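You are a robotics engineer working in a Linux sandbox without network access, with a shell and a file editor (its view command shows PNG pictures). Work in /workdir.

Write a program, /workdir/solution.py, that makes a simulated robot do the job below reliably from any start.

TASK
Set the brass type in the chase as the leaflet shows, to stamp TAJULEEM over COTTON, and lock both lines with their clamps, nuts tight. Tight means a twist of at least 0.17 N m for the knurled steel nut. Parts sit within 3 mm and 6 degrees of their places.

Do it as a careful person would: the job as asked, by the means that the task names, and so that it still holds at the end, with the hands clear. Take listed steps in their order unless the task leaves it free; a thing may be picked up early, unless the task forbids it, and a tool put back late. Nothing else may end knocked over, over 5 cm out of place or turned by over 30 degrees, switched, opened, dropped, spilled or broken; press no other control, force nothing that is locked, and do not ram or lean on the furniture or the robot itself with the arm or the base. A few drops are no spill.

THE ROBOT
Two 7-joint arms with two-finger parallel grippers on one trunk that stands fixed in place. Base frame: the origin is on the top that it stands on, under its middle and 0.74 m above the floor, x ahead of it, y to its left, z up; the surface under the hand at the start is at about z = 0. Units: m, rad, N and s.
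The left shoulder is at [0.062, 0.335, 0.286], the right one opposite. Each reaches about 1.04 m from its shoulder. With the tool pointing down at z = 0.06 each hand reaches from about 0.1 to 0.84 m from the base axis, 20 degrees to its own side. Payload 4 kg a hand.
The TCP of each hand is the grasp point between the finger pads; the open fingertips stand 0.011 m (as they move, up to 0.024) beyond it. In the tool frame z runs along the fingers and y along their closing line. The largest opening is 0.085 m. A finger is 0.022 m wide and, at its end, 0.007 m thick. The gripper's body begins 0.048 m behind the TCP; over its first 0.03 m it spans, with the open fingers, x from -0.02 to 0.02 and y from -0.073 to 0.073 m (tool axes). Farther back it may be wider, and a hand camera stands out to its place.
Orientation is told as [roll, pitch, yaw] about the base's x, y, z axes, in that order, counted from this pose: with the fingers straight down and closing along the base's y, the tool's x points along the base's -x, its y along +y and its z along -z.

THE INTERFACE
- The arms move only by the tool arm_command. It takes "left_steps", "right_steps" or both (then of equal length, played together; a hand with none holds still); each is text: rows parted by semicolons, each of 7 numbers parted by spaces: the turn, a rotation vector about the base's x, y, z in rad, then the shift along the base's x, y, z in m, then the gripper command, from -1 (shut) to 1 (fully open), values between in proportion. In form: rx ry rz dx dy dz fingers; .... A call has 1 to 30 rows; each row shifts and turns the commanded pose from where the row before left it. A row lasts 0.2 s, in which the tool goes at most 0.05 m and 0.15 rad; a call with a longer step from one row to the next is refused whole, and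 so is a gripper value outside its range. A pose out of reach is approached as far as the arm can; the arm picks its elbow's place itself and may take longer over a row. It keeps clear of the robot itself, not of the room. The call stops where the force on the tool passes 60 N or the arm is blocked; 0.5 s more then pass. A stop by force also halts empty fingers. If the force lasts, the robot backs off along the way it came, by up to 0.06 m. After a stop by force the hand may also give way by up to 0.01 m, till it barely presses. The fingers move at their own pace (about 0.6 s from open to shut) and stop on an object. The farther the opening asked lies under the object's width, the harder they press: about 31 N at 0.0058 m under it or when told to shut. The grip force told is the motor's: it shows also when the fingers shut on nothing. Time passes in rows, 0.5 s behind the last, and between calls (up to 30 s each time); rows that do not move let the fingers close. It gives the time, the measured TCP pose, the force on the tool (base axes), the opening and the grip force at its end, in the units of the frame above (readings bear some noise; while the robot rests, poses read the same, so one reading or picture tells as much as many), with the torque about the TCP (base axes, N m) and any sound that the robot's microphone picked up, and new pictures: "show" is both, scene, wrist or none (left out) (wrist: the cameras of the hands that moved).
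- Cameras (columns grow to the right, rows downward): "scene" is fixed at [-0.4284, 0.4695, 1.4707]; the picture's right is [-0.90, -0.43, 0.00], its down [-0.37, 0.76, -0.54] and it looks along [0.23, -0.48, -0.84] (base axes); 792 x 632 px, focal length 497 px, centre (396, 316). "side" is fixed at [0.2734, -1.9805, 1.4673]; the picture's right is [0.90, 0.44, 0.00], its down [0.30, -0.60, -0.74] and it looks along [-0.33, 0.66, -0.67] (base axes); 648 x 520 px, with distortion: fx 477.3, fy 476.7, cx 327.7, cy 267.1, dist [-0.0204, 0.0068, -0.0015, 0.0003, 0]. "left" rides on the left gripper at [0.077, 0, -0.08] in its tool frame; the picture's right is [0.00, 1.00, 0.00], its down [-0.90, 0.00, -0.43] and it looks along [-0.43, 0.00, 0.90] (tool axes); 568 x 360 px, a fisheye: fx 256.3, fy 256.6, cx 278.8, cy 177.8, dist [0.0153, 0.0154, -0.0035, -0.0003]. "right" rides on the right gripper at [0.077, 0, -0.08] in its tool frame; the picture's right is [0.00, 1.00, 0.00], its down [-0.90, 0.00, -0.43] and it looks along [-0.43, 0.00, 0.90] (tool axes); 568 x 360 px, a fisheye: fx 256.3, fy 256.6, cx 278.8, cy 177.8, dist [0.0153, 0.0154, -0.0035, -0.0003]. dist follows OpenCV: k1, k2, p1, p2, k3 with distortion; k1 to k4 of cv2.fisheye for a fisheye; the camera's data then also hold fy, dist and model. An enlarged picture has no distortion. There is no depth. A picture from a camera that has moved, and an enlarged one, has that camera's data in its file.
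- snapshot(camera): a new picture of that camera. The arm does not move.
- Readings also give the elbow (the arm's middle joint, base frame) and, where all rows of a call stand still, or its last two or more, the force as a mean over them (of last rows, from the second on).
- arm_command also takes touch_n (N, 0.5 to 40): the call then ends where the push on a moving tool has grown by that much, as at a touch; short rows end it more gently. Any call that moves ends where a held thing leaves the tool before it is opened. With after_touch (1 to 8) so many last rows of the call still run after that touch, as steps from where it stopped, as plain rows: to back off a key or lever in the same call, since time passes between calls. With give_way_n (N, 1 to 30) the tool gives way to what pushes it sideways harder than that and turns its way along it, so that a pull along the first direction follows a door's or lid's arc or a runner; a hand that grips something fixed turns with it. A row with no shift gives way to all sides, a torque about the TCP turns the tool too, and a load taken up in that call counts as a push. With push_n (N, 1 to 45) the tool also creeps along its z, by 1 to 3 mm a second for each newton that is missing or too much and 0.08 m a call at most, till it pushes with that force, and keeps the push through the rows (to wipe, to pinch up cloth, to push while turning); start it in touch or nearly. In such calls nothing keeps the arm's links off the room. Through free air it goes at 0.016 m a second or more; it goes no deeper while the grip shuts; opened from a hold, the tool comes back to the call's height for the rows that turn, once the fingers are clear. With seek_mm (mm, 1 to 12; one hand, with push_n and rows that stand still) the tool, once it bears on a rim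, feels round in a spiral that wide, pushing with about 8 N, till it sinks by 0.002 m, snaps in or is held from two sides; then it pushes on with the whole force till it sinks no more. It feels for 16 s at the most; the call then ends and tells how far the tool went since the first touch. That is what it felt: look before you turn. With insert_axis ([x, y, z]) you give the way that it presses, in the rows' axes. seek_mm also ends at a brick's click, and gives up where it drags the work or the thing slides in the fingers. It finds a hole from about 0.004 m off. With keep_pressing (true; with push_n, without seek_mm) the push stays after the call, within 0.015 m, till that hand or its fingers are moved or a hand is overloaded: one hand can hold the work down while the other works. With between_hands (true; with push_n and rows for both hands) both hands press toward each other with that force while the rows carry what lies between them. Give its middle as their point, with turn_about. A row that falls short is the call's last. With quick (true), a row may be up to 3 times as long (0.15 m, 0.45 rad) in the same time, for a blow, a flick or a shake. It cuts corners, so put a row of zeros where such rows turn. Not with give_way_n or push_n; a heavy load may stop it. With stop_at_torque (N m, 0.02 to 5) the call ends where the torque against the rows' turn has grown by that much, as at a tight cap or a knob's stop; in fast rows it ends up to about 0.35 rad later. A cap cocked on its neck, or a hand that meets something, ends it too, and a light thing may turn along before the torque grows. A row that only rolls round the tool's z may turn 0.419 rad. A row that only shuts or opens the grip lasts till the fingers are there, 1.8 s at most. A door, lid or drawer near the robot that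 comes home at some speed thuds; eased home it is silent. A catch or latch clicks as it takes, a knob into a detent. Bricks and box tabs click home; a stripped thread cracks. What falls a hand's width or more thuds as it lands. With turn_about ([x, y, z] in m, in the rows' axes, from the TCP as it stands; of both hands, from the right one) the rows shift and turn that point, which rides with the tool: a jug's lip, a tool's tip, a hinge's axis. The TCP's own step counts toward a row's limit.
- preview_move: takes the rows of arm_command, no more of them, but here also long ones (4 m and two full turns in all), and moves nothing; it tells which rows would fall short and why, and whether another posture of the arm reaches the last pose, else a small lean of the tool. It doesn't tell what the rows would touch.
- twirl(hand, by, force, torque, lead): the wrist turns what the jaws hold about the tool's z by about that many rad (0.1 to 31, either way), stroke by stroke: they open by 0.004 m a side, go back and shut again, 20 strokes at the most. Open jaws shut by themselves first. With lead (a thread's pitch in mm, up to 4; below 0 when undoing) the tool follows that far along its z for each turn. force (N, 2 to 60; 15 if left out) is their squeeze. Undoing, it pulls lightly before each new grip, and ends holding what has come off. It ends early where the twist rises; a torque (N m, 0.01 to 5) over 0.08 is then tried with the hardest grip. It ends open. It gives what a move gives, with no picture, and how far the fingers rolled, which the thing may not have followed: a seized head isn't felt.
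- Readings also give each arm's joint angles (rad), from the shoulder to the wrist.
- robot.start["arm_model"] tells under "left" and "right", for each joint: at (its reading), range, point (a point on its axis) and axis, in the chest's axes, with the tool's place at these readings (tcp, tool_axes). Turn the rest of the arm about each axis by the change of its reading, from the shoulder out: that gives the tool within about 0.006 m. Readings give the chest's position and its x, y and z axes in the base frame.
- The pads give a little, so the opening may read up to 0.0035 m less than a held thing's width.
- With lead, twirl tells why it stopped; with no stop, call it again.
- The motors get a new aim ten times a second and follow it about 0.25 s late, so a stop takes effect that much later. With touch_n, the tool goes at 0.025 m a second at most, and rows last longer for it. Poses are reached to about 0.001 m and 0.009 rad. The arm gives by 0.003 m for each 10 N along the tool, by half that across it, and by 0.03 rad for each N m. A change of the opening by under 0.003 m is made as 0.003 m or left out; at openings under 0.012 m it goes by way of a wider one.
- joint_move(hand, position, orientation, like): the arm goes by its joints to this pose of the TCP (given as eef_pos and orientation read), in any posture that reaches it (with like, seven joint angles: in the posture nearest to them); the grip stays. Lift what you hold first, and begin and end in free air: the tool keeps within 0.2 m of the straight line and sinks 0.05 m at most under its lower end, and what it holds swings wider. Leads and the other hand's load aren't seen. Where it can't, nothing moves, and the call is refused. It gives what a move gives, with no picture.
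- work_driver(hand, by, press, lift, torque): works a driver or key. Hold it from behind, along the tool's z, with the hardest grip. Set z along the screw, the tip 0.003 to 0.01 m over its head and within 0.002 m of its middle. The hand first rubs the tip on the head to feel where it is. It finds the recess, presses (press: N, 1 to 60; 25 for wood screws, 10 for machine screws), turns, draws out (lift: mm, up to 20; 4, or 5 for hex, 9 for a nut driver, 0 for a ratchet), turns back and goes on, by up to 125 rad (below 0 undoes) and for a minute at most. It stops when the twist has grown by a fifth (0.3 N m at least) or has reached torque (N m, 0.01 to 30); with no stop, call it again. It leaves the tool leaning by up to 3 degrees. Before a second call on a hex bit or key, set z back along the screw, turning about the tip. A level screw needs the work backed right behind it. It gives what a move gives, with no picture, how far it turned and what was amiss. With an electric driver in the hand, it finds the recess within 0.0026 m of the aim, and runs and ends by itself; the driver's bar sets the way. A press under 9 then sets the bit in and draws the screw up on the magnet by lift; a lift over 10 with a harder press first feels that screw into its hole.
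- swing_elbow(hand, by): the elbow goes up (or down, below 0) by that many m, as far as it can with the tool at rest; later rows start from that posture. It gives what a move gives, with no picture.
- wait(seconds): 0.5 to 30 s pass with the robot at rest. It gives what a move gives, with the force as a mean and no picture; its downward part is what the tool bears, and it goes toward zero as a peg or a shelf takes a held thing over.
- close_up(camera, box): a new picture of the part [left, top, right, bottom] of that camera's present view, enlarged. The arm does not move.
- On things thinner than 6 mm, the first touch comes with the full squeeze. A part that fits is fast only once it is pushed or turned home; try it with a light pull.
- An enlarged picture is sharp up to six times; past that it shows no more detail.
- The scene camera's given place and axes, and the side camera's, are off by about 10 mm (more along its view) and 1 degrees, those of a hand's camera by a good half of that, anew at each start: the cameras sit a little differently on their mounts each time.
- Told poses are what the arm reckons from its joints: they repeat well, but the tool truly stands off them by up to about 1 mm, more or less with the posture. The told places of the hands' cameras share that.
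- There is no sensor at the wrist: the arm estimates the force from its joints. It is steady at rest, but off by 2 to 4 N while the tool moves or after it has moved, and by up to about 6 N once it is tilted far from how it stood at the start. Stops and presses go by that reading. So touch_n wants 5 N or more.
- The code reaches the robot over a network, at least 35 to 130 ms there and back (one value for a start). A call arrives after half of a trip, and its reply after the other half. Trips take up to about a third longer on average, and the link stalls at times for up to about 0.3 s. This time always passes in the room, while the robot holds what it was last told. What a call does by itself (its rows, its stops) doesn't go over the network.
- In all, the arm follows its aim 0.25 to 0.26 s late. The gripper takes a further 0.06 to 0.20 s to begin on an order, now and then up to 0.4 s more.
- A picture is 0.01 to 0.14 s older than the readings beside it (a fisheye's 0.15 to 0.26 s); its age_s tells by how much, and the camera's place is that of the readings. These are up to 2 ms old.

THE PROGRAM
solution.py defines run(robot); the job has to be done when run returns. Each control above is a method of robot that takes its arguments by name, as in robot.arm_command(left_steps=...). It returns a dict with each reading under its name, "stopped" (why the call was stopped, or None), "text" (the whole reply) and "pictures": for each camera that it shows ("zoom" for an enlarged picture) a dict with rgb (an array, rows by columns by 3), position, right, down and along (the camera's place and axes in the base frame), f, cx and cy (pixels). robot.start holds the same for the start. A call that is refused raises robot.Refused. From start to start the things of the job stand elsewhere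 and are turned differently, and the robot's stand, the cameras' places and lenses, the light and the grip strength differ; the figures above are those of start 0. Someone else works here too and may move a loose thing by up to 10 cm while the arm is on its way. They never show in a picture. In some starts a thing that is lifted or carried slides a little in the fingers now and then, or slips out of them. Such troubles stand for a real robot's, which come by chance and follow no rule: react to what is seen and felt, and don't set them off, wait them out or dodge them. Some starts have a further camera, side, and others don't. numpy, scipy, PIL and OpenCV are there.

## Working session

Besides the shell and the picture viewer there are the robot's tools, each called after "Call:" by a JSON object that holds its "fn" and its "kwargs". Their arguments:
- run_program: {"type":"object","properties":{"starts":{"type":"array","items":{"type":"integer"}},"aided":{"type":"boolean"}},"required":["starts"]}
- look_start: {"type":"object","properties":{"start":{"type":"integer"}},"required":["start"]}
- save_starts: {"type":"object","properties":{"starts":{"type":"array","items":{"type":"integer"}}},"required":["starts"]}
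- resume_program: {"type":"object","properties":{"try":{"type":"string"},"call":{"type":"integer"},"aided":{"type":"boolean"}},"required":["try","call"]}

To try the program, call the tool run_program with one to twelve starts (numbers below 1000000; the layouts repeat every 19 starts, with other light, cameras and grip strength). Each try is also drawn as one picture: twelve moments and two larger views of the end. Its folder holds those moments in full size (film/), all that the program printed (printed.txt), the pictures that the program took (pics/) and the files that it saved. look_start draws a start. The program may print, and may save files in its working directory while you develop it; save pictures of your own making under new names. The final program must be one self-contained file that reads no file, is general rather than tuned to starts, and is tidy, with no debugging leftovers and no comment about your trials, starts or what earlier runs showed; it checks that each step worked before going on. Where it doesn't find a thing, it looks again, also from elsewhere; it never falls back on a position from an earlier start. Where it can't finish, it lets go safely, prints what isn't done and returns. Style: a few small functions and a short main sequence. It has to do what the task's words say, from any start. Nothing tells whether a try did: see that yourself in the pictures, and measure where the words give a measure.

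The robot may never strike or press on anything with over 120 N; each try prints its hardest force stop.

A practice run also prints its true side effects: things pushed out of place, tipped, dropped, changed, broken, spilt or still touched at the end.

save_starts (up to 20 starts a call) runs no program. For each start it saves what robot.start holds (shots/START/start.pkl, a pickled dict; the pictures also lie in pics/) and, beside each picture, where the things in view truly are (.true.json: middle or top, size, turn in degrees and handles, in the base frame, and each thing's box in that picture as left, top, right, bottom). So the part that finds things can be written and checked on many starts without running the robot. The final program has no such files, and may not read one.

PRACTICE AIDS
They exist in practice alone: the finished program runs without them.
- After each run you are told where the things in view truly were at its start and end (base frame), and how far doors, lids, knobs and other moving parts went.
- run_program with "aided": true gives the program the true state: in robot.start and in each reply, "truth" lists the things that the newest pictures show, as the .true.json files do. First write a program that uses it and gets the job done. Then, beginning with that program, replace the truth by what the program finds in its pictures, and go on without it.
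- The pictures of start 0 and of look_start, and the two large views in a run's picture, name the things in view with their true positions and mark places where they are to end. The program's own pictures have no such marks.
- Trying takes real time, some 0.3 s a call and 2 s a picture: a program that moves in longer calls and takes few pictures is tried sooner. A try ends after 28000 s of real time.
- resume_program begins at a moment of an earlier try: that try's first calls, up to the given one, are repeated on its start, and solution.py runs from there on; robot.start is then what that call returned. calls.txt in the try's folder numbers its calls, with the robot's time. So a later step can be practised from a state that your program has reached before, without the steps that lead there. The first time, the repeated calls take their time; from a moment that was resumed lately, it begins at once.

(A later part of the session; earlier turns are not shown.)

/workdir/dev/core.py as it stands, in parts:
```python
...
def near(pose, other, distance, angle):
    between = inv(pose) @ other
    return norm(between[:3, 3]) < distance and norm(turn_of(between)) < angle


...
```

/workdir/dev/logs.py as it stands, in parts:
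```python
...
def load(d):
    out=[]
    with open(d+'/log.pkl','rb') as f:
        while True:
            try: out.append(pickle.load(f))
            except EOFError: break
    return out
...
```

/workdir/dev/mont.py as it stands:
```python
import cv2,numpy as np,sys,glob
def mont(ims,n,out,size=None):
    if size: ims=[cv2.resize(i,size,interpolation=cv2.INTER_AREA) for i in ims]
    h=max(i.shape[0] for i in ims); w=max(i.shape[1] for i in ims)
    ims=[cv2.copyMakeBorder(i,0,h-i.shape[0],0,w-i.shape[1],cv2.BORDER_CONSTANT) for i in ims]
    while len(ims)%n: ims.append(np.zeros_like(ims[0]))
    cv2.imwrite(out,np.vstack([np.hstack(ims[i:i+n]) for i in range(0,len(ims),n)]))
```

Call:
{"fn": "run_program", "kwargs": {"starts": [299,300,301,302,303,304], "aided": false}}

```text
start 299: the program ran to its end; ended at 1799 s after 1299 calls; force stops 0; side effects: none; picture: runs/058_start299/film.png
truly, at the start (base frame, m): brass t letter middle [0.461, 0.099, 0.012], turned 22.0 degrees; brass a letter middle [0.374, 0.091, 0.012], turned 48.0 degrees; brass u letter middle [0.266, -0.133, 0.012], turned 5.0 degrees; brass l letter middle [0.063, 0.034, 0.021], turned -159.0 degrees; brass e letter middle [0.526, -0.13, 0.012], turned -18.0 degrees; brass e letter middle [0.634, 0.014, 0.02], turned 80.0 degrees; brass m letter middle [0.277, 0.103, 0.012], turned 10.0 degrees; blue wedge clamp middle [0.279, -0.266, 0.01], turned 152.0 degrees; blank spacer middle [0.228, 0.093, 0.01], turned -140.0 degrees; brass c letter middle [0.115, -0.142, 0.012], turned -112.0 degrees; brass o letter middle [0.52, 0.106, 0.012], turned -76.0 degrees; brass t letter middle [0.043, -0.209, 0.012], turned 151.0 degrees; brass t letter middle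 [0.635, -0.251, 0.012], turned -27.0 degrees; brass o letter middle [0.217, -0.107, 0.012], turned -63.0 degrees; brass n letter middle [0.655, -0.101, 0.011], turned -167.0 degrees; blank spacer middle [0.357, -0.105, 0.01], turned 90.0 degrees
truly, at the end (base frame, m): brass t letter middle [0.406, -0.021, 0.02], turned 0.0 degrees; brass a letter middle [0.434, 0.03, 0.02], turned 0.0 degrees; brass j letter middle [0.42, 0.031, 0.02], turned 0.0 degrees; brass u letter middle [0.407, 0.031, 0.02], turned 0.0 degrees; brass l letter middle [0.393, 0.031, 0.02], turned 0.0 degrees; brass e letter middle [0.38, 0.031, 0.02], turned 0.0 degrees; brass e letter middle [0.367, 0.031, 0.02], turned 0.0 degrees; brass m letter middle [0.35, 0.031, 0.02], turned 0.0 degrees; blue wedge clamp middle [0.311, -0.022, 0.018], turned 0.0 degrees; blank spacer middle [0.346, -0.021, 0.018], turned -180.0 degrees; brass c letter middle [0.438, -0.022, 0.02], turned 0.0 degrees; brass o letter middle [0.422, -0.022, 0.02], turned 0.0 degrees; brass t letter middle [0.449, 0.031, 0.02], turned 0.0 degrees; brass t letter middle [0.392, -0.021, 0.02], turned 0.0 degrees; brass o letter middle [0.376, -0.021, 0.02], turned 0.0 degrees; brass n letter middle [0.36, -0.021, 0.02], turned -180.0 degrees
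Trying again: there is no way to take hold of the L
Trying again: there is no way to take hold of the L
Both lines are locked.

start 300: the program ran to its end; ended at 1686 s after 1207 calls; force stops 0; side effects: none; picture: runs/058_start300/film.png
truly, at the start (base frame, m): brass t letter middle [0.745, -0.163, 0.012], turned 25.0 degrees; brass a letter middle [0.446, -0.256, 0.012], turned -84.0 degrees; brass j letter middle [0.173, -0.072, 0.023], turned 178.0 degrees; brass u letter middle [0.633, -0.147, 0.012], turned 26.0 degrees; brass l letter middle [0.331, -0.199, 0.012], turned 0.0 degrees; brass e letter middle [0.653, -0.106, 0.012], turned -17.0 degrees; brass e letter middle [0.723, 0.148, 0.012], turned -64.0 degrees; brass m letter middle [0.29, 0.102, 0.012], turned 74.0 degrees; blue wedge clamp middle [0.19, -0.139, 0.01], turned -71.0 degrees; blank spacer middle [0.248, -0.164, 0.01], turned 132.0 degrees; brass c letter middle [0.111, -0.069, 0.022], turned 155.0 degrees; brass o letter middle [0.467, -0.076, 0.012], turned -10.0 degrees; brass t letter middle [0.38, -0.107, 0.012], turned 24.0 degrees; brass t letter middle [0.407, -0.161, 0.012], turned -13.0 degrees; brass o letter middle [0.547, -0.098, 0.012], turned 60.0 degrees; brass n letter middle [0.461, 0.113, 0.012], turned -60.0 degrees
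truly, at the end (base frame, m): brass t letter middle [0.45, 0.031, 0.02], turned 0.0 degrees; brass a letter middle [0.435, 0.031, 0.02], turned 0.0 degrees; brass j letter middle [0.421, 0.031, 0.02], turned 0.0 degrees; brass u letter middle [0.407, 0.031, 0.02], turned 0.0 degrees; brass l letter middle [0.393, 0.031, 0.02], turned 0.0 degrees; brass e letter middle [0.367, 0.031, 0.02], turned 0.0 degrees; brass e letter middle [0.381, 0.031, 0.02], turned 0.0 degrees; brass m letter middle [0.351, 0.031, 0.02], turned 0.0 degrees; blue wedge clamp middle [0.312, 0.031, 0.018], turned 0.0 degrees; blank spacer middle [0.347, -0.021, 0.018], turned 180.0 degrees; brass c letter middle [0.438, -0.021, 0.02], turned 0.0 degrees; brass o letter middle [0.422, -0.021, 0.02], turned 0.0 degrees; brass t letter middle [0.393, -0.021, 0.02], turned 0.0 degrees; brass t letter middle [0.407, -0.021, 0.02], turned 0.0 degrees; brass o letter middle [0.377, -0.021, 0.02], turned 0.0 degrees; brass n letter middle [0.36, -0.021, 0.02], turned 0.0 degrees
Trying again: the fingers are empty
Trying again: the C did not go in
Trying again: the fingers are empty
Both lines are locked.

start 301: the program ran to its end; ended at 1771 s after 1174 calls; force stops 0; side effects: none; picture: runs/058_start301/film.png
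truly, at the start (base frame, m): brass t letter middle [0.121, 0.056, 0.012], turned -7.0 degrees; brass a letter middle [0.266, 0.157, 0.012], turned 107.0 degrees; brass j letter middle [0.246, 0.33, 0.006], turned -63.0 degrees; brass u letter middle [0.276, 0.208, 0.012], turned -34.0 degrees; brass l letter middle [0.426, 0.583, 0.012], turned -106.0 degrees; brass e letter middle [0.421, 0.003, 0.012], turned -9.0 degrees; brass e letter middle [0.471, -0.016, 0.012], turned -20.0 degrees; brass m letter middle [0.439, 0.344, 0.012], turned -41.0 degrees; blue wedge clamp middle [0.231, 0.211, 0.01], turned 88.0 degrees; blank spacer middle [0.459, 0.513, 0.01], turned 138.0 degrees; brass c letter middle [0.226, 0.456, 0.012], turned 155.0 degrees; brass o letter middle [0.445, -0.162, 0.012], turned 120.0 degrees; brass t letter middle [0.474, 0.284, 0.012], turned -116.0 degrees; brass t letter middle [0.129, 0.193, 0.012], turned 148.0 degrees; brass o letter middle [0.224, 0.063, 0.012], turned -77.0 degrees; brass n letter middle [0.176, 0.149, 0.012], turned 167.0 degrees
truly, at the end (base frame, m): brass t letter middle [0.381, 0.101, 0.02], turned -90.0 degrees; brass a letter middle [0.38, 0.116, 0.02], turned -90.0 degrees; brass j letter middle [0.381, 0.13, 0.02], turned -90.0 degrees; brass u letter middle [0.38, 0.144, 0.02], turned -90.0 degrees; brass l letter middle [0.38, 0.158, 0.02], turned -90.0 degrees; brass e letter middle [0.381, 0.184, 0.02], turned -90.0 degrees; brass e letter middle [0.38, 0.171, 0.02], turned -90.0 degrees; brass m letter middle [0.381, 0.2, 0.02], turned -90.0 degrees; blue wedge clamp middle [0.329, 0.239, 0.018], turned -90.0 degrees; blank spacer middle [0.329, 0.204, 0.018], turned -90.0 degrees; brass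 c letter middle [0.329, 0.113, 0.02], turned -90.0 degrees; brass o letter middle [0.329, 0.129, 0.02], turned 90.0 degrees; brass t letter middle [0.329, 0.144, 0.02], turned -90.0 degrees; brass t letter middle [0.329, 0.158, 0.02], turned -90.0 degrees; brass o letter middle [0.329, 0.174, 0.02], turned -90.0 degrees; brass n letter middle [0.328, 0.191, 0.02], turned 90.0 degrees
Both lines are locked.

start 302: the program ran to its end; ended at 1230 s after 818 calls; force stops 0; side effects: none; picture: runs/058_start302/film.png
truly, at the start (base frame, m): brass t letter middle [0.233, -0.242, 0.012], turned -144.0 degrees; brass a letter middle [0.156, 0.227, 0.012], turned -27.0 degrees; brass j letter middle [0.557, 0.455, 0.012], turned 19.0 degrees; brass u letter middle [0.465, -0.081, 0.012], turned -101.0 degrees; brass l letter middle [0.463, 0.23, 0.012], turned 75.0 degrees; brass e letter middle [0.15, -0.142, 0.012], turned 177.0 degrees; brass e letter middle [0.107, -0.095, 0.012], turned -14.0 degrees; brass m letter middle [0.439, -0.035, 0.012], turned -93.0 degrees; blue wedge clamp middle [0.216, 0.326, 0.01], turned -53.0 degrees; blank spacer middle [0.193, 0.141, 0.01], turned -74.0 degrees; brass c letter middle [0.143, 0.297, 0.012], turned 69.0 degrees; brass o letter middle [0.21, -0.13, 0.012], turned 64.0 degrees; brass t letter middle [0.299, 0.514, 0.012], turned -62.0 degrees; brass t letter middle [0.226, -0.17, 0.012], turned 44.0 degrees; brass o letter middle [0.265, 0.123, 0.012], turned 101.0 degrees; brass n letter middle [0.167, -0.213, 0.012], turned 161.0 degrees
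truly, at the end (base frame, m): brass t letter middle [0.381, 0.001, 0.02], turned -90.0 degrees; brass a letter middle [0.381, 0.016, 0.02], turned -90.0 degrees; brass j letter middle [0.381, 0.03, 0.02], turned -90.0 degrees; brass u letter middle [0.381, 0.043, 0.02], turned -90.0 degrees; brass l letter middle [0.381, 0.057, 0.02], turned -90.0 degrees; brass e letter middle [0.381, 0.07, 0.02], turned -90.0 degrees; brass e letter middle [0.381, 0.083, 0.02], turned -90.0 degrees; brass m letter middle [0.381, 0.1, 0.02], turned -90.0 degrees; blue wedge clamp middle [0.216, 0.326, 0.01], turned -53.0 degrees; blank spacer middle [0.329, -0.001, 0.018], turned -90.0 degrees; brass c letter middle [0.329, 0.012, 0.02], turned -90.0 degrees; brass o letter middle [0.26, -0.008, 0.019], turned -104.0 degrees; brass t letter middle [0.329, 0.044, 0.02], turned -90.0 degrees; brass t letter middle [0.329, 0.058, 0.02], turned -90.0 degrees; brass o letter middle [0.329, 0.028, 0.02], turned 90.0 degrees; brass n letter middle [0.167, -0.213, 0.012], turned 161.0 degrees
Trying again: the fingers are empty
Trying again: the fingers are empty
Stopped, as no O was found. Not done: O, N, spacer, clamp, clamp, nut, nut

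start 303: the program ran to its end; ended at 1900 s after 1293 calls; force stops 0; side effects: none; picture: runs/058_start303/film.png
truly, at the start (base frame, m): brass t letter middle [0.476, -0.333, 0.012], turned -72.0 degrees; brass a letter middle [0.507, -0.196, 0.012], turned -176.0 degrees; brass j letter middle [0.271, 0.102, 0.012], turned -26.0 degrees; brass u letter middle [0.221, -0.281, 0.012], turned 101.0 degrees; brass l letter middle [0.453, 0.243, 0.012], turned 118.0 degrees; brass e letter middle [0.417, -0.079, 0.007], turned -19.0 degrees; brass e letter middle [0.445, -0.045, 0.012], turned -143.0 degrees; brass m letter middle [0.229, 0.144, 0.012], turned 99.0 degrees; blue wedge clamp middle [0.249, 0.046, 0.01], turned 21.0 degrees; blank spacer middle [0.231, 0.419, 0.01], turned 175.0 degrees; brass c letter middle [0.14, 0.109, 0.012], turned -153.0 degrees; brass o letter middle [0.143, -0.199, 0.012], turned 98.0 degrees; brass t letter middle [0.207, 0.247, 0.012], turned -50.0 degrees; brass t letter middle [0.136, 0.043, 0.012], turned 158.0 degrees; brass o letter middle [0.181, -0.078, 0.012], turned 160.0 degrees; brass n letter middle [0.25, -0.202, 0.012], turned -100.0 degrees
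truly, at the end (base frame, m): brass t letter middle [0.329, 0.058, 0.02], turned -90.0 degrees; brass a letter middle [0.381, 0.016, 0.02], turned -90.0 degrees; brass j letter middle [0.381, 0.03, 0.02], turned -90.0 degrees; brass u letter middle [0.381, 0.044, 0.02], turned -90.0 degrees; brass l letter middle [0.381, 0.058, 0.02], turned -90.0 degrees; brass e letter middle [0.381, 0.084, 0.02], turned -90.0 degrees; brass e letter middle [0.381, 0.07, 0.02], turned -90.0 degrees; brass m letter middle [0.381, 0.1, 0.02], turned -90.0 degrees; blue wedge clamp middle [0.329, 0.139, 0.018], turned -90.0 degrees; blank spacer middle [0.329, 0.0, 0.018], turned -90.0 degrees; brass c letter middle [0.329, 0.013, 0.02], turned -90.0 degrees; brass o letter middle [0.329, 0.074, 0.02], turned 90.0 degrees; brass t letter middle [0.329, 0.044, 0.02], turned -90.0 degrees; brass t letter middle [0.381, 0.001, 0.02], turned -90.0 degrees; brass o letter middle [0.329, 0.029, 0.02], turned 90.0 degrees; brass n letter middle [0.329, 0.09, 0.02], turned 90.0 degrees
Trying again: the spacer could not be made out over the chase
Both lines are locked.

start 304: the program ran to its end; ended at 1387 s after 1034 calls; force stops 0; side effects: none; picture: runs/058_start304/film.png
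truly, at the start (base frame, m): brass t letter middle [0.486, -0.287, 0.012], turned 31.0 degrees; brass a letter middle [0.216, -0.11, 0.012], turned 3.0 degrees; brass j letter middle [0.438, 0.14, 0.012], turned -19.0 degrees; brass u letter middle [0.09, -0.182, 0.012], turned 1.0 degrees; brass l letter middle [0.258, 0.139, 0.012], turned -167.0 degrees; brass e letter middle [0.229, -0.245, 0.012], turned 138.0 degrees; brass e letter middle [0.361, -0.28, 0.012], turned 5.0 degrees; brass m letter middle [0.124, 0.091, 0.012], turned -178.0 degrees; blue wedge clamp middle [0.432, 0.259, 0.01], turned 167.0 degrees; blank spacer middle [0.124, 0.174, 0.01], turned 108.0 degrees; brass c letter middle [0.386, 0.39, 0.022], turned 68.0 degrees; brass o letter middle [0.513, -0.132, 0.012], turned -97.0 degrees; brass t letter middle [0.321, 0.251, 0.02], turned -97.0 degrees; brass t letter middle [0.164, -0.266, 0.012], turned 108.0 degrees; brass o letter middle [0.19, 0.126, 0.012], turned 13.0 degrees; brass n letter middle [0.483, -0.089, 0.012], turned -134.0 degrees
truly, at the end (base frame, m): brass t letter middle [0.329, 0.044, 0.02], turned -90.0 degrees; brass a letter middle [0.381, 0.016, 0.02], turned -90.0 degrees; brass j letter middle [0.381, 0.03, 0.02], turned -90.0 degrees; brass u letter middle [0.381, 0.043, 0.02], turned -90.0 degrees; brass l letter middle [0.381, 0.057, 0.02], turned -90.0 degrees; brass e letter middle [0.381, 0.083, 0.02], turned -90.0 degrees; brass e letter middle [0.381, 0.07, 0.02], turned -90.0 degrees; brass m letter middle [0.381, 0.099, 0.02], turned -90.0 degrees; blue wedge clamp middle [0.329, 0.138, 0.018], turned -91.0 degrees; blank spacer middle [0.329, -0.001, 0.018], turned -90.0 degrees; brass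 c letter middle [0.329, 0.012, 0.02], turned -90.0 degrees; brass o letter middle [0.329, 0.028, 0.02], turned -90.0 degrees; brass t letter middle [0.329, 0.058, 0.02], turned -90.0 degrees; brass t letter middle [0.381, 0.0, 0.02], turned -90.0 degrees; brass o letter middle [0.329, 0.073, 0.02], turned 90.0 degrees; brass n letter middle [0.329, 0.09, 0.02], turned 90.0 degrees
Both lines are locked.
```

```bash
cd /workdir && ls runs/058_start302 && ls runs/058_start302/pics | wc -l && ls runs/058_start302/film && cat runs/058_start302/printed.txt && tail -150 runs/058_start302/calls.txt | cut -c1-150
```

```text
calls.txt
film
film.png
pics
printed.txt
solution.py
624
00_0s.png
01_44s.png
02_92s.png
03_137s.png
04_191s.png
05_277s.png
06_434s.png
07_595s.png
08_771s.png
09_910s.png
10_1067s.png
11_1230s.png
Trying again: the fingers are empty
Trying again: the fingers are empty
Stopped, as no O was found. Not done: O, N, spacer, clamp, clamp, nut, nut
669 942.8 s close_up
670 943.1 s snapshot
671 945.8 s arm_command
672 945.9 s close_up
673 946.0 s snapshot
674 947.9 s arm_command
675 947.9 s close_up
676 950.3 s arm_command
677 950.4 s close_up
678 954.6 s arm_command
679 957.0 s arm_command
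680 960.9 s joint_move
681 964.0 s arm_command
682 964.1 s close_up
683 967.3 s arm_command
684 967.4 s close_up
685 972.5 s arm_command
686 972.6 s close_up
687 977.6 s arm_command
688 978.4 s joint_move
689 982.8 s arm_command
690 982.9 s close_up
691 986.9 s arm_command
692 987.0 s close_up
693 994.7 s arm_command
694 996.0 s joint_move
695 999.0 s arm_command
696 999.1 s close_up
697 1002.0 s arm_command
698 1002.1 s close_up
699 1008.4 s arm_command
700 1008.5 s close_up
701 1008.6 s snapshot
702 1010.3 s arm_command
703 1010.4 s close_up
704 1010.7 s snapshot
705 1013.4 s arm_command
706 1013.5 s close_up
707 1013.6 s snapshot
708 1016.4 s arm_command
709 1016.5 s close_up
710 1018.8 s arm_command
711 1018.9 s close_up
712 1019.0 s snapshot
713 1022.6 s arm_command
714 1022.7 s close_up
715 1022.8 s snapshot
716 1027.3 s arm_command
717 1027.4 s close_up
718 1027.5 s snapshot
719 1029.1 s arm_command
720 1029.2 s close_up
721 1033.1 s arm_command
722 1037.7 s arm_command
723 1039.9 s arm_command
724 1040.0 s close_up
725 1043.3 s arm_command
726 1043.4 s close_up
727 1045.6 s arm_command
728 1045.7 s close_up
729 1048.3 s arm_command
730 1048.4 s close_up
731 1053.5 s arm_command
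732 1053.6 s close_up
733 1056.3 s arm_command
734 1056.4 s close_up
735 1062.3 s arm_command
736 1066.8 s arm_command
737 1066.9 s close_up
738 1070.2 s arm_command
739 1070.3 s close_up
740 1074.1 s arm_command
741 1074.2 s close_up
742 1083.0 s arm_command
743 1083.1 s close_up
744 1086.4 s arm_command
745 1086.5 s close_up
746 1089.7 s arm_command
747 1089.8 s close_up
748 1093.7 s arm_command
749 1093.8 s close_up
750 1098.1 s arm_command
751 1100.3 s arm_command
752 1105.2 s joint_move
753 1108.5 s arm_command
754 1108.7 s close_up
755 1111.3 s arm_command
756 1111.4 s close_up
757 1114.8 s arm_command
758 1116.1 s joint_move
759 1120.9 s arm_command
760 1121.0 s close_up
761 1121.2 s snapshot
762 1122.8 s arm_command
763 1122.9 s close_up
764 1123.2 s snapshot
765 1127.5 s arm_command
766 1127.6 s close_up
767 1127.7 s snapshot
768 1131.4 s arm_command
769 1131.5 s close_up
770 1131.6 s snapshot
771 1134.8 s arm_command
772 1134.9 s close_up
773 1135.0 s snapshot
774 1137.8 s arm_command
775 1137.9 s close_up
776 1138.1 s snapshot
777 1141.5 s arm_command
778 1142.9 s arm_command
779 1143.0 s close_up
780 1148.1 s arm_command
781 1148.2 s close_up
782 1153.2 s arm_command
783 1153.3 s close_up
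784 1166.0 s arm_command
785 1166.0 s close_up
786 1170.3 s arm_command
787 1170.5 s close_up
788 1174.8 s arm_command
789 1174.8 s close_up
790 1183.9 s arm_command
791 1184.0 s close_up
792 1184.1 s close_up
793 1187.6 s arm_command
794 1187.8 s close_up
795 1187.9 s close_up
796 1192.2 s arm_command
797 1192.3 s close_up
798 1192.5 s close_up
799 1193.2 s snapshot
800 1195.2 s arm_command
801 1195.3 s close_up
802 1199.6 s arm_command
803 1199.8 s close_up
804 1204.1 s arm_command
805 1204.2 s close_up
806 1213.7 s arm_command
807 1213.7 s close_up
808 1214.1 s close_up
809 1216.8 s arm_command
810 1216.9 s close_up
811 1217.1 s close_up
812 1221.3 s arm_command
813 1221.4 s close_up
814 1221.6 s close_up
815 1222.2 s snapshot
816 1225.0 s arm_command
817 1227.2 s arm_command
818 1229.7 s joint_move
```

View /workdir/runs/058_start302/film.png

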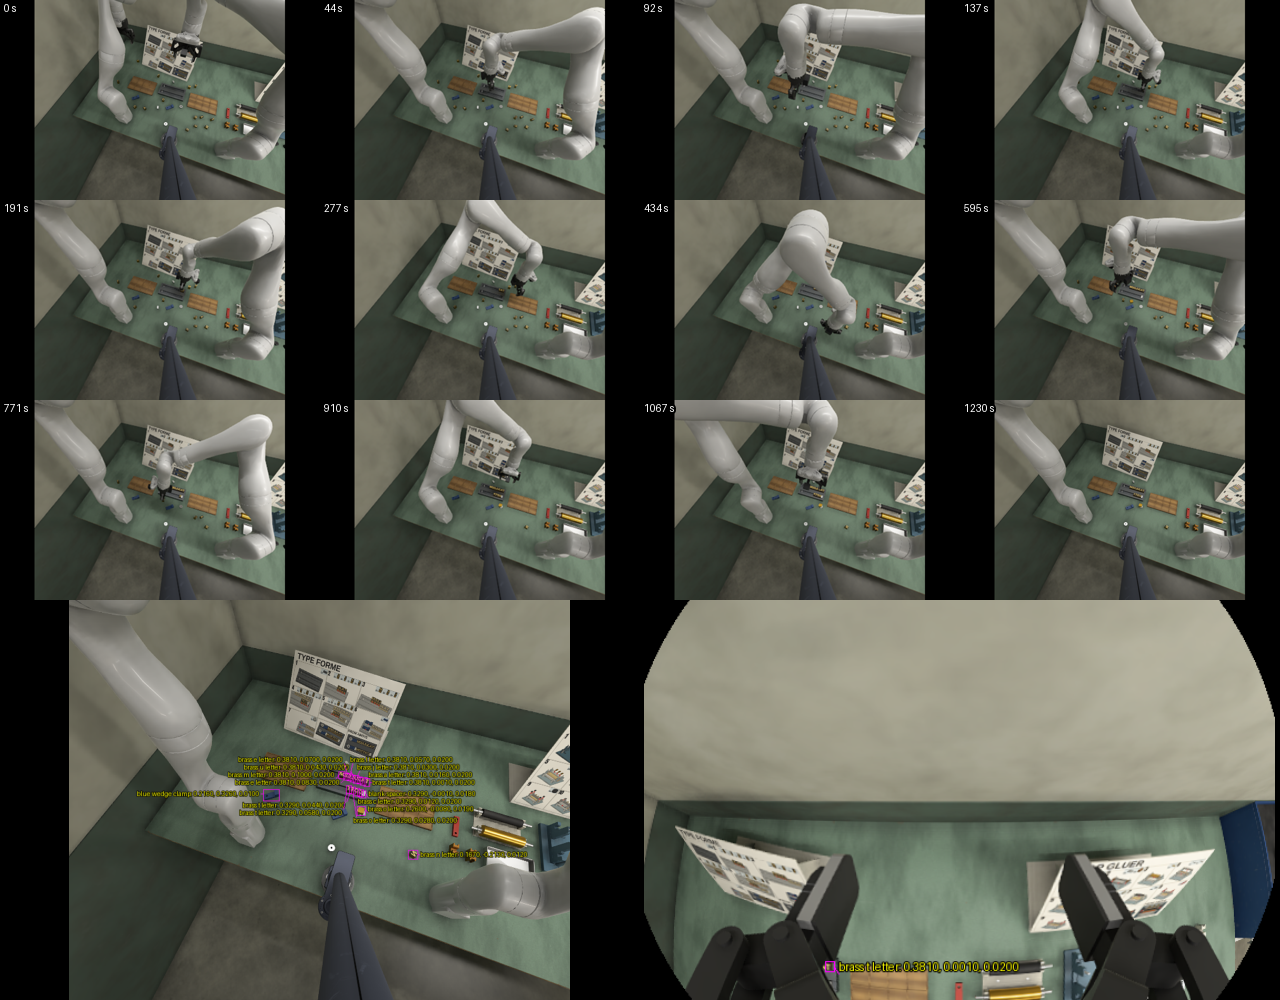

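```bash
cd /workdir && ls runs/058_start302/pics | tail -8; cat runs/058_start302/pics/$(ls runs/058_start302/pics | grep json | tail -1) | head -40; cat dev/logs.py; cat dev/logger.py; cat dev/try1.py; cat dev/state.py
```

```text
868_zoom.json
868_zoom.png
870_zoom.json
870_zoom.png
871_zoom.json
871_zoom.png
872_left.json
872_left.png
{"position": [0.4724, -0.0112, 0.1609], "right": [-0.8653, -0.5012, 0.0045], "down": [-0.4506, 0.7819, 0.4306], "along": [-0.2193, 0.3706, -0.9025], "f": 256.3, "cx": 278.8, "cy": 177.8, "fy": 256.6, "dist": [0.0153, 0.0154, -0.0035, -0.0003], "model": "fisheye", "age_s": 0.225}import pickle,cv2,types,numpy as np,sys,glob,os
sys.path.insert(0,'/workdir/dev')
from mont import mont
import core
from core import *
def load(d):
    out=[]
    with open(d+'/log.pkl','rb') as f:
        while True:
            try: out.append(pickle.load(f))
            except EOFError: break
    return out
def dec(p): return {**p,'rgb':cv2.imdecode(p['rgb'],-1)} if p['rgb'].ndim<3 else p
def replay(d):
    """returns arms, list of (tag, view), notes"""
    L=load(d); s=L[0][2]; s['pictures']={c:dec(p) for c,p in s['pictures'].items()}
    rb=types.SimpleNamespace(start=s); arms={h:Arm(rb,h,None) for h in('left','right')}
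    views=[['start',View(arms[h],s['pictures'][h])] for h in arms]; notes=[]
    for n,(name,kw,r) in enumerate(L[1:]):
        if name=='note':
            notes.append(r)
            if isinstance(r[0],str) and views[-1][0] is None: views[-1][0]=r[0]; views[-1][1].note=r
        elif isinstance(r,dict):
            if 'left_eef_pos' in r:
                for a in arms.values(): a.read(r)
            if name in('close_up','snapshot') and kw['camera'] in arms:
                v=View(arms[kw['camera']],dec(list(r['pictures'].values())[0])); v.truth=r.get('truth'); views.append([None,v])
    return arms,views,notes
def bgr(v): return v.picture['rgb'][:,:,::-1].copy()
def resumed_views(d,first=0,last=10**9):
    """views of a run with state notes, numbered by call; arms get their calibration"""
    L=load(d); st=[r for n,k,r in L if n=='note' and r[0]=='state'][0]; s=st[3]['start']
    s['pictures']={c:{**p,'rgb':np.zeros(p['rgb'],np.uint8)} for c,p in s['pictures'].items()}
    room=Room(types.SimpleNamespace(start=s)); room.middle,room.leaflet,room.chase=st[3]['room']
    arms={a.name:a for a in room.arms}
    for a,v in zip(room.arms,st[3]['arms']): a.__dict__.update(v)
    n=st[1]-[i for i,x in enumerate(x for x in L[1:] if x[0]!='note' or x[2] is st) if x[2] is st][0]; V={}
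    for name,kw,r in L[1:]:
        if name=='note': continue
        n+=1
        if not isinstance(r,dict): continue
        if 'left_eef_pos' in r:
            for a in arms.values(): a.read(r)
        if name in('close_up','snapshot') and first<=n<=last: V[n]=View(arms[kw['camera']],dec(list(r['pictures'].values())[0])); V[n].truth=r.get('truth')
    return room,V
def sheet(V,cols=4,size=(320,320),out='/workdir/m1.png'):
    ims=[]
    for n,v in V.items():
        im=cv2.resize(bgr(v) if hasattr(v,'picture') else v,size,interpolation=cv2.INTER_AREA); cv2.putText(im,str(n),(4,18),0,.6,(0,255,255),2); ims.append(im)
    mont(ims,cols,out)
def overlay(v,shape,pose,im=None,col=(0,0,255)):
    im=bgr(v) if im is None else im
    for p in v.pixels(moved(pose,shape.points[showing(v,pose,shape)])): cv2.circle(im,tuple(np.int32(np.round(p))),2,col,-1)
    return im


import pickle as _pickle, time as _time
class Logged:
    """dev only: records every call and reply"""
    def __init__(self, robot):
        self._r = robot; self.start = robot.start; self.Refused = robot.Refused
        self._f = open('log.pkl', 'wb'); self.n = 0; self.truth = robot.start.get('truth')
        self._put('start', {}, robot.start)
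    def _put(self, name, kw, reply):
        if isinstance(reply, dict):
            reply = dict(reply)
            reply['pictures'] = {c: {**p, 'rgb': cv2.imencode('.png', p['rgb'])[1]} for c, p in reply.get('pictures', {}).items()}
        _pickle.dump((name, kw, reply), self._f); self._f.flush()
    def note(self, *what): _pickle.dump(('note', {}, what), self._f); self._f.flush()
    def __getattr__(self, name):
        def call(**kw):
            self.n += 1
            try: reply = getattr(self._r, name)(**kw)
            except self.Refused as e:
                self._put(name, kw, str(e)); raise
            self._put(name, kw, reply); self.last = reply
            if reply.get('truth'): self.truth = reply['truth']
            return reply
        return call


def save_state(room, k):
    start = dict(room.robot.start); start.pop('truth', None)
    start['pictures'] = {c: {**p, 'rgb': p['rgb'].shape} for c, p in start['pictures'].items()}
    room.robot.note('state', room.robot.n, k, dict(
        start=start, room=(room.middle, room.leaflet, room.chase), locked=[(s.name, s.pose) for s in room.filled],
        sightings=[(FACES.index(p.face), p.pose, p.score) for p in room.sightings if p.face in FACES],
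        arms=[{a: getattr(arm, a) for a in ('camera_fix', 'bench_colour', 'grip', 'parked', 'aim', 'usable')} for arm in room.arms]))


def resumed(robot):
    import base64, zlib
    n, k, state = _pickle.loads(zlib.decompress(base64.b64decode(STATE)))
    now, start = robot.start, state['start']
    start['pictures'] = {c: {**p, 'rgb': np.zeros(p['rgb'], np.uint8)} for c, p in start['pictures'].items()}
    class Shim:
        def __getattr__(self, name): return start if name == 'start' else getattr(robot, name)
    room = _Room(Logged(Shim())); room.robot.n = n
    room.middle, room.leaflet, room.chase = state['room']
    room.filled = [slot for slot in SLOTS if any(np.allclose(slot.pose, p) for _, p in state['locked'])]
    room.sightings = [Part(FACES[f], p, s) for f, p, s in state['sightings']]
    for arm, values in zip(room.arms, state['arms']):
        arm.read(now); arm.__dict__.update(values)
    return room, k
STATE = None


_run, _Room, _get_ready, _advance = run, Room, get_ready, advance
def Room(robot):
    return resumed(robot)[0] if STATE else _Room(Logged(robot))
def get_ready(room):
    if not STATE: _get_ready(room)
LAST = 20
def advance(room, slot, tries, afresh):
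    k = SLOTS.index(slot)
    if k >= LAST: raise Stuck('practice ends here')
    if tries == 0: print('==', k, slot.name, 'call', room.robot.n, 'cpu', round(_time.process_time())); save_state(room, k)
    room.now = k, tries
    _advance(room, slot, tries, afresh)
    if len(room.filled) == 20: print('== 20 call', room.robot.n); save_state(room, 20)
def run(robot):
    _run(robot)
    print(' ' * 3000)
# usage: state.py run k  -> appends STATE for slot k to solution.py, prints the call number
import sys,pickle,base64,zlib
f=open(f'/workdir/runs/{sys.argv[1]}/log.pkl','rb'); k=int(sys.argv[2]); got=None
while True:
    try: name,kw,r=pickle.load(f)
    except EOFError: break
    if name=='note' and r[0]=='state' and r[2]==k: got=r[1:]; break
open('/workdir/solution.py','a').write(f'\nSTATE = {base64.b64encode(zlib.compress(pickle.dumps(got)))!r}\n'); print('call',got[0])
```

```bash
cd /workdir && cat > dev/near.py <<'PY'
# usage: near.py RUN x y z [first] -> sheet of the clean run's zoom pictures that show a point
import sys,json,glob,cv2,numpy as np
sys.path.insert(0,'/workdir/dev')
from mont import mont
d=f'/workdir/runs/{sys.argv[1]}/pics/'; p=np.array([float(v) for v in sys.argv[2:5]]); first=int(sys.argv[5]); last=int(sys.argv[6]) if len(sys.argv)>6 else 10**9
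ims=[]
for f in sorted(glob.glob(d+'*_zoom.json'),key=lambda f:int(f.split('/')[-1].split('_')[0])):
    n=int(f.split('/')[-1].split('_')[0])
    if not first<=n<=last: continue
    c=json.load(open(f)); q=p-np.array(c['position']); z=q@c['along']
    im=cv2.imread(f[:-4]+'png')
    u=c['cx']+c['f']*(q@c['right'])/z; v=c['cy']+c['f']*(q@c['down'])/z
    if z>0 and 0<u<im.shape[1] and 0<v<im.shape[0]:
        r=int(c['f']*0.045/z)
        pad=cv2.copyMakeBorder(im,r,r,r,r,cv2.BORDER_CONSTANT)
        crop=cv2.resize(pad[int(v):int(v)+2*r,int(u):int(u)+2*r],(240,240),interpolation=cv2.INTER_CUBIC if r<120 else cv2.INTER_AREA)
        cv2.putText(crop,f'{n} r{r}',(4,18),0,.55,(0,255,255),2); ims.append(crop)
print(len(ims)); mont(ims[:30],6,'/workdir/m1.png')
PY
python3 dev/near.py 058_start302 0.26 -0.008 0.019 600
```

```text
26
```

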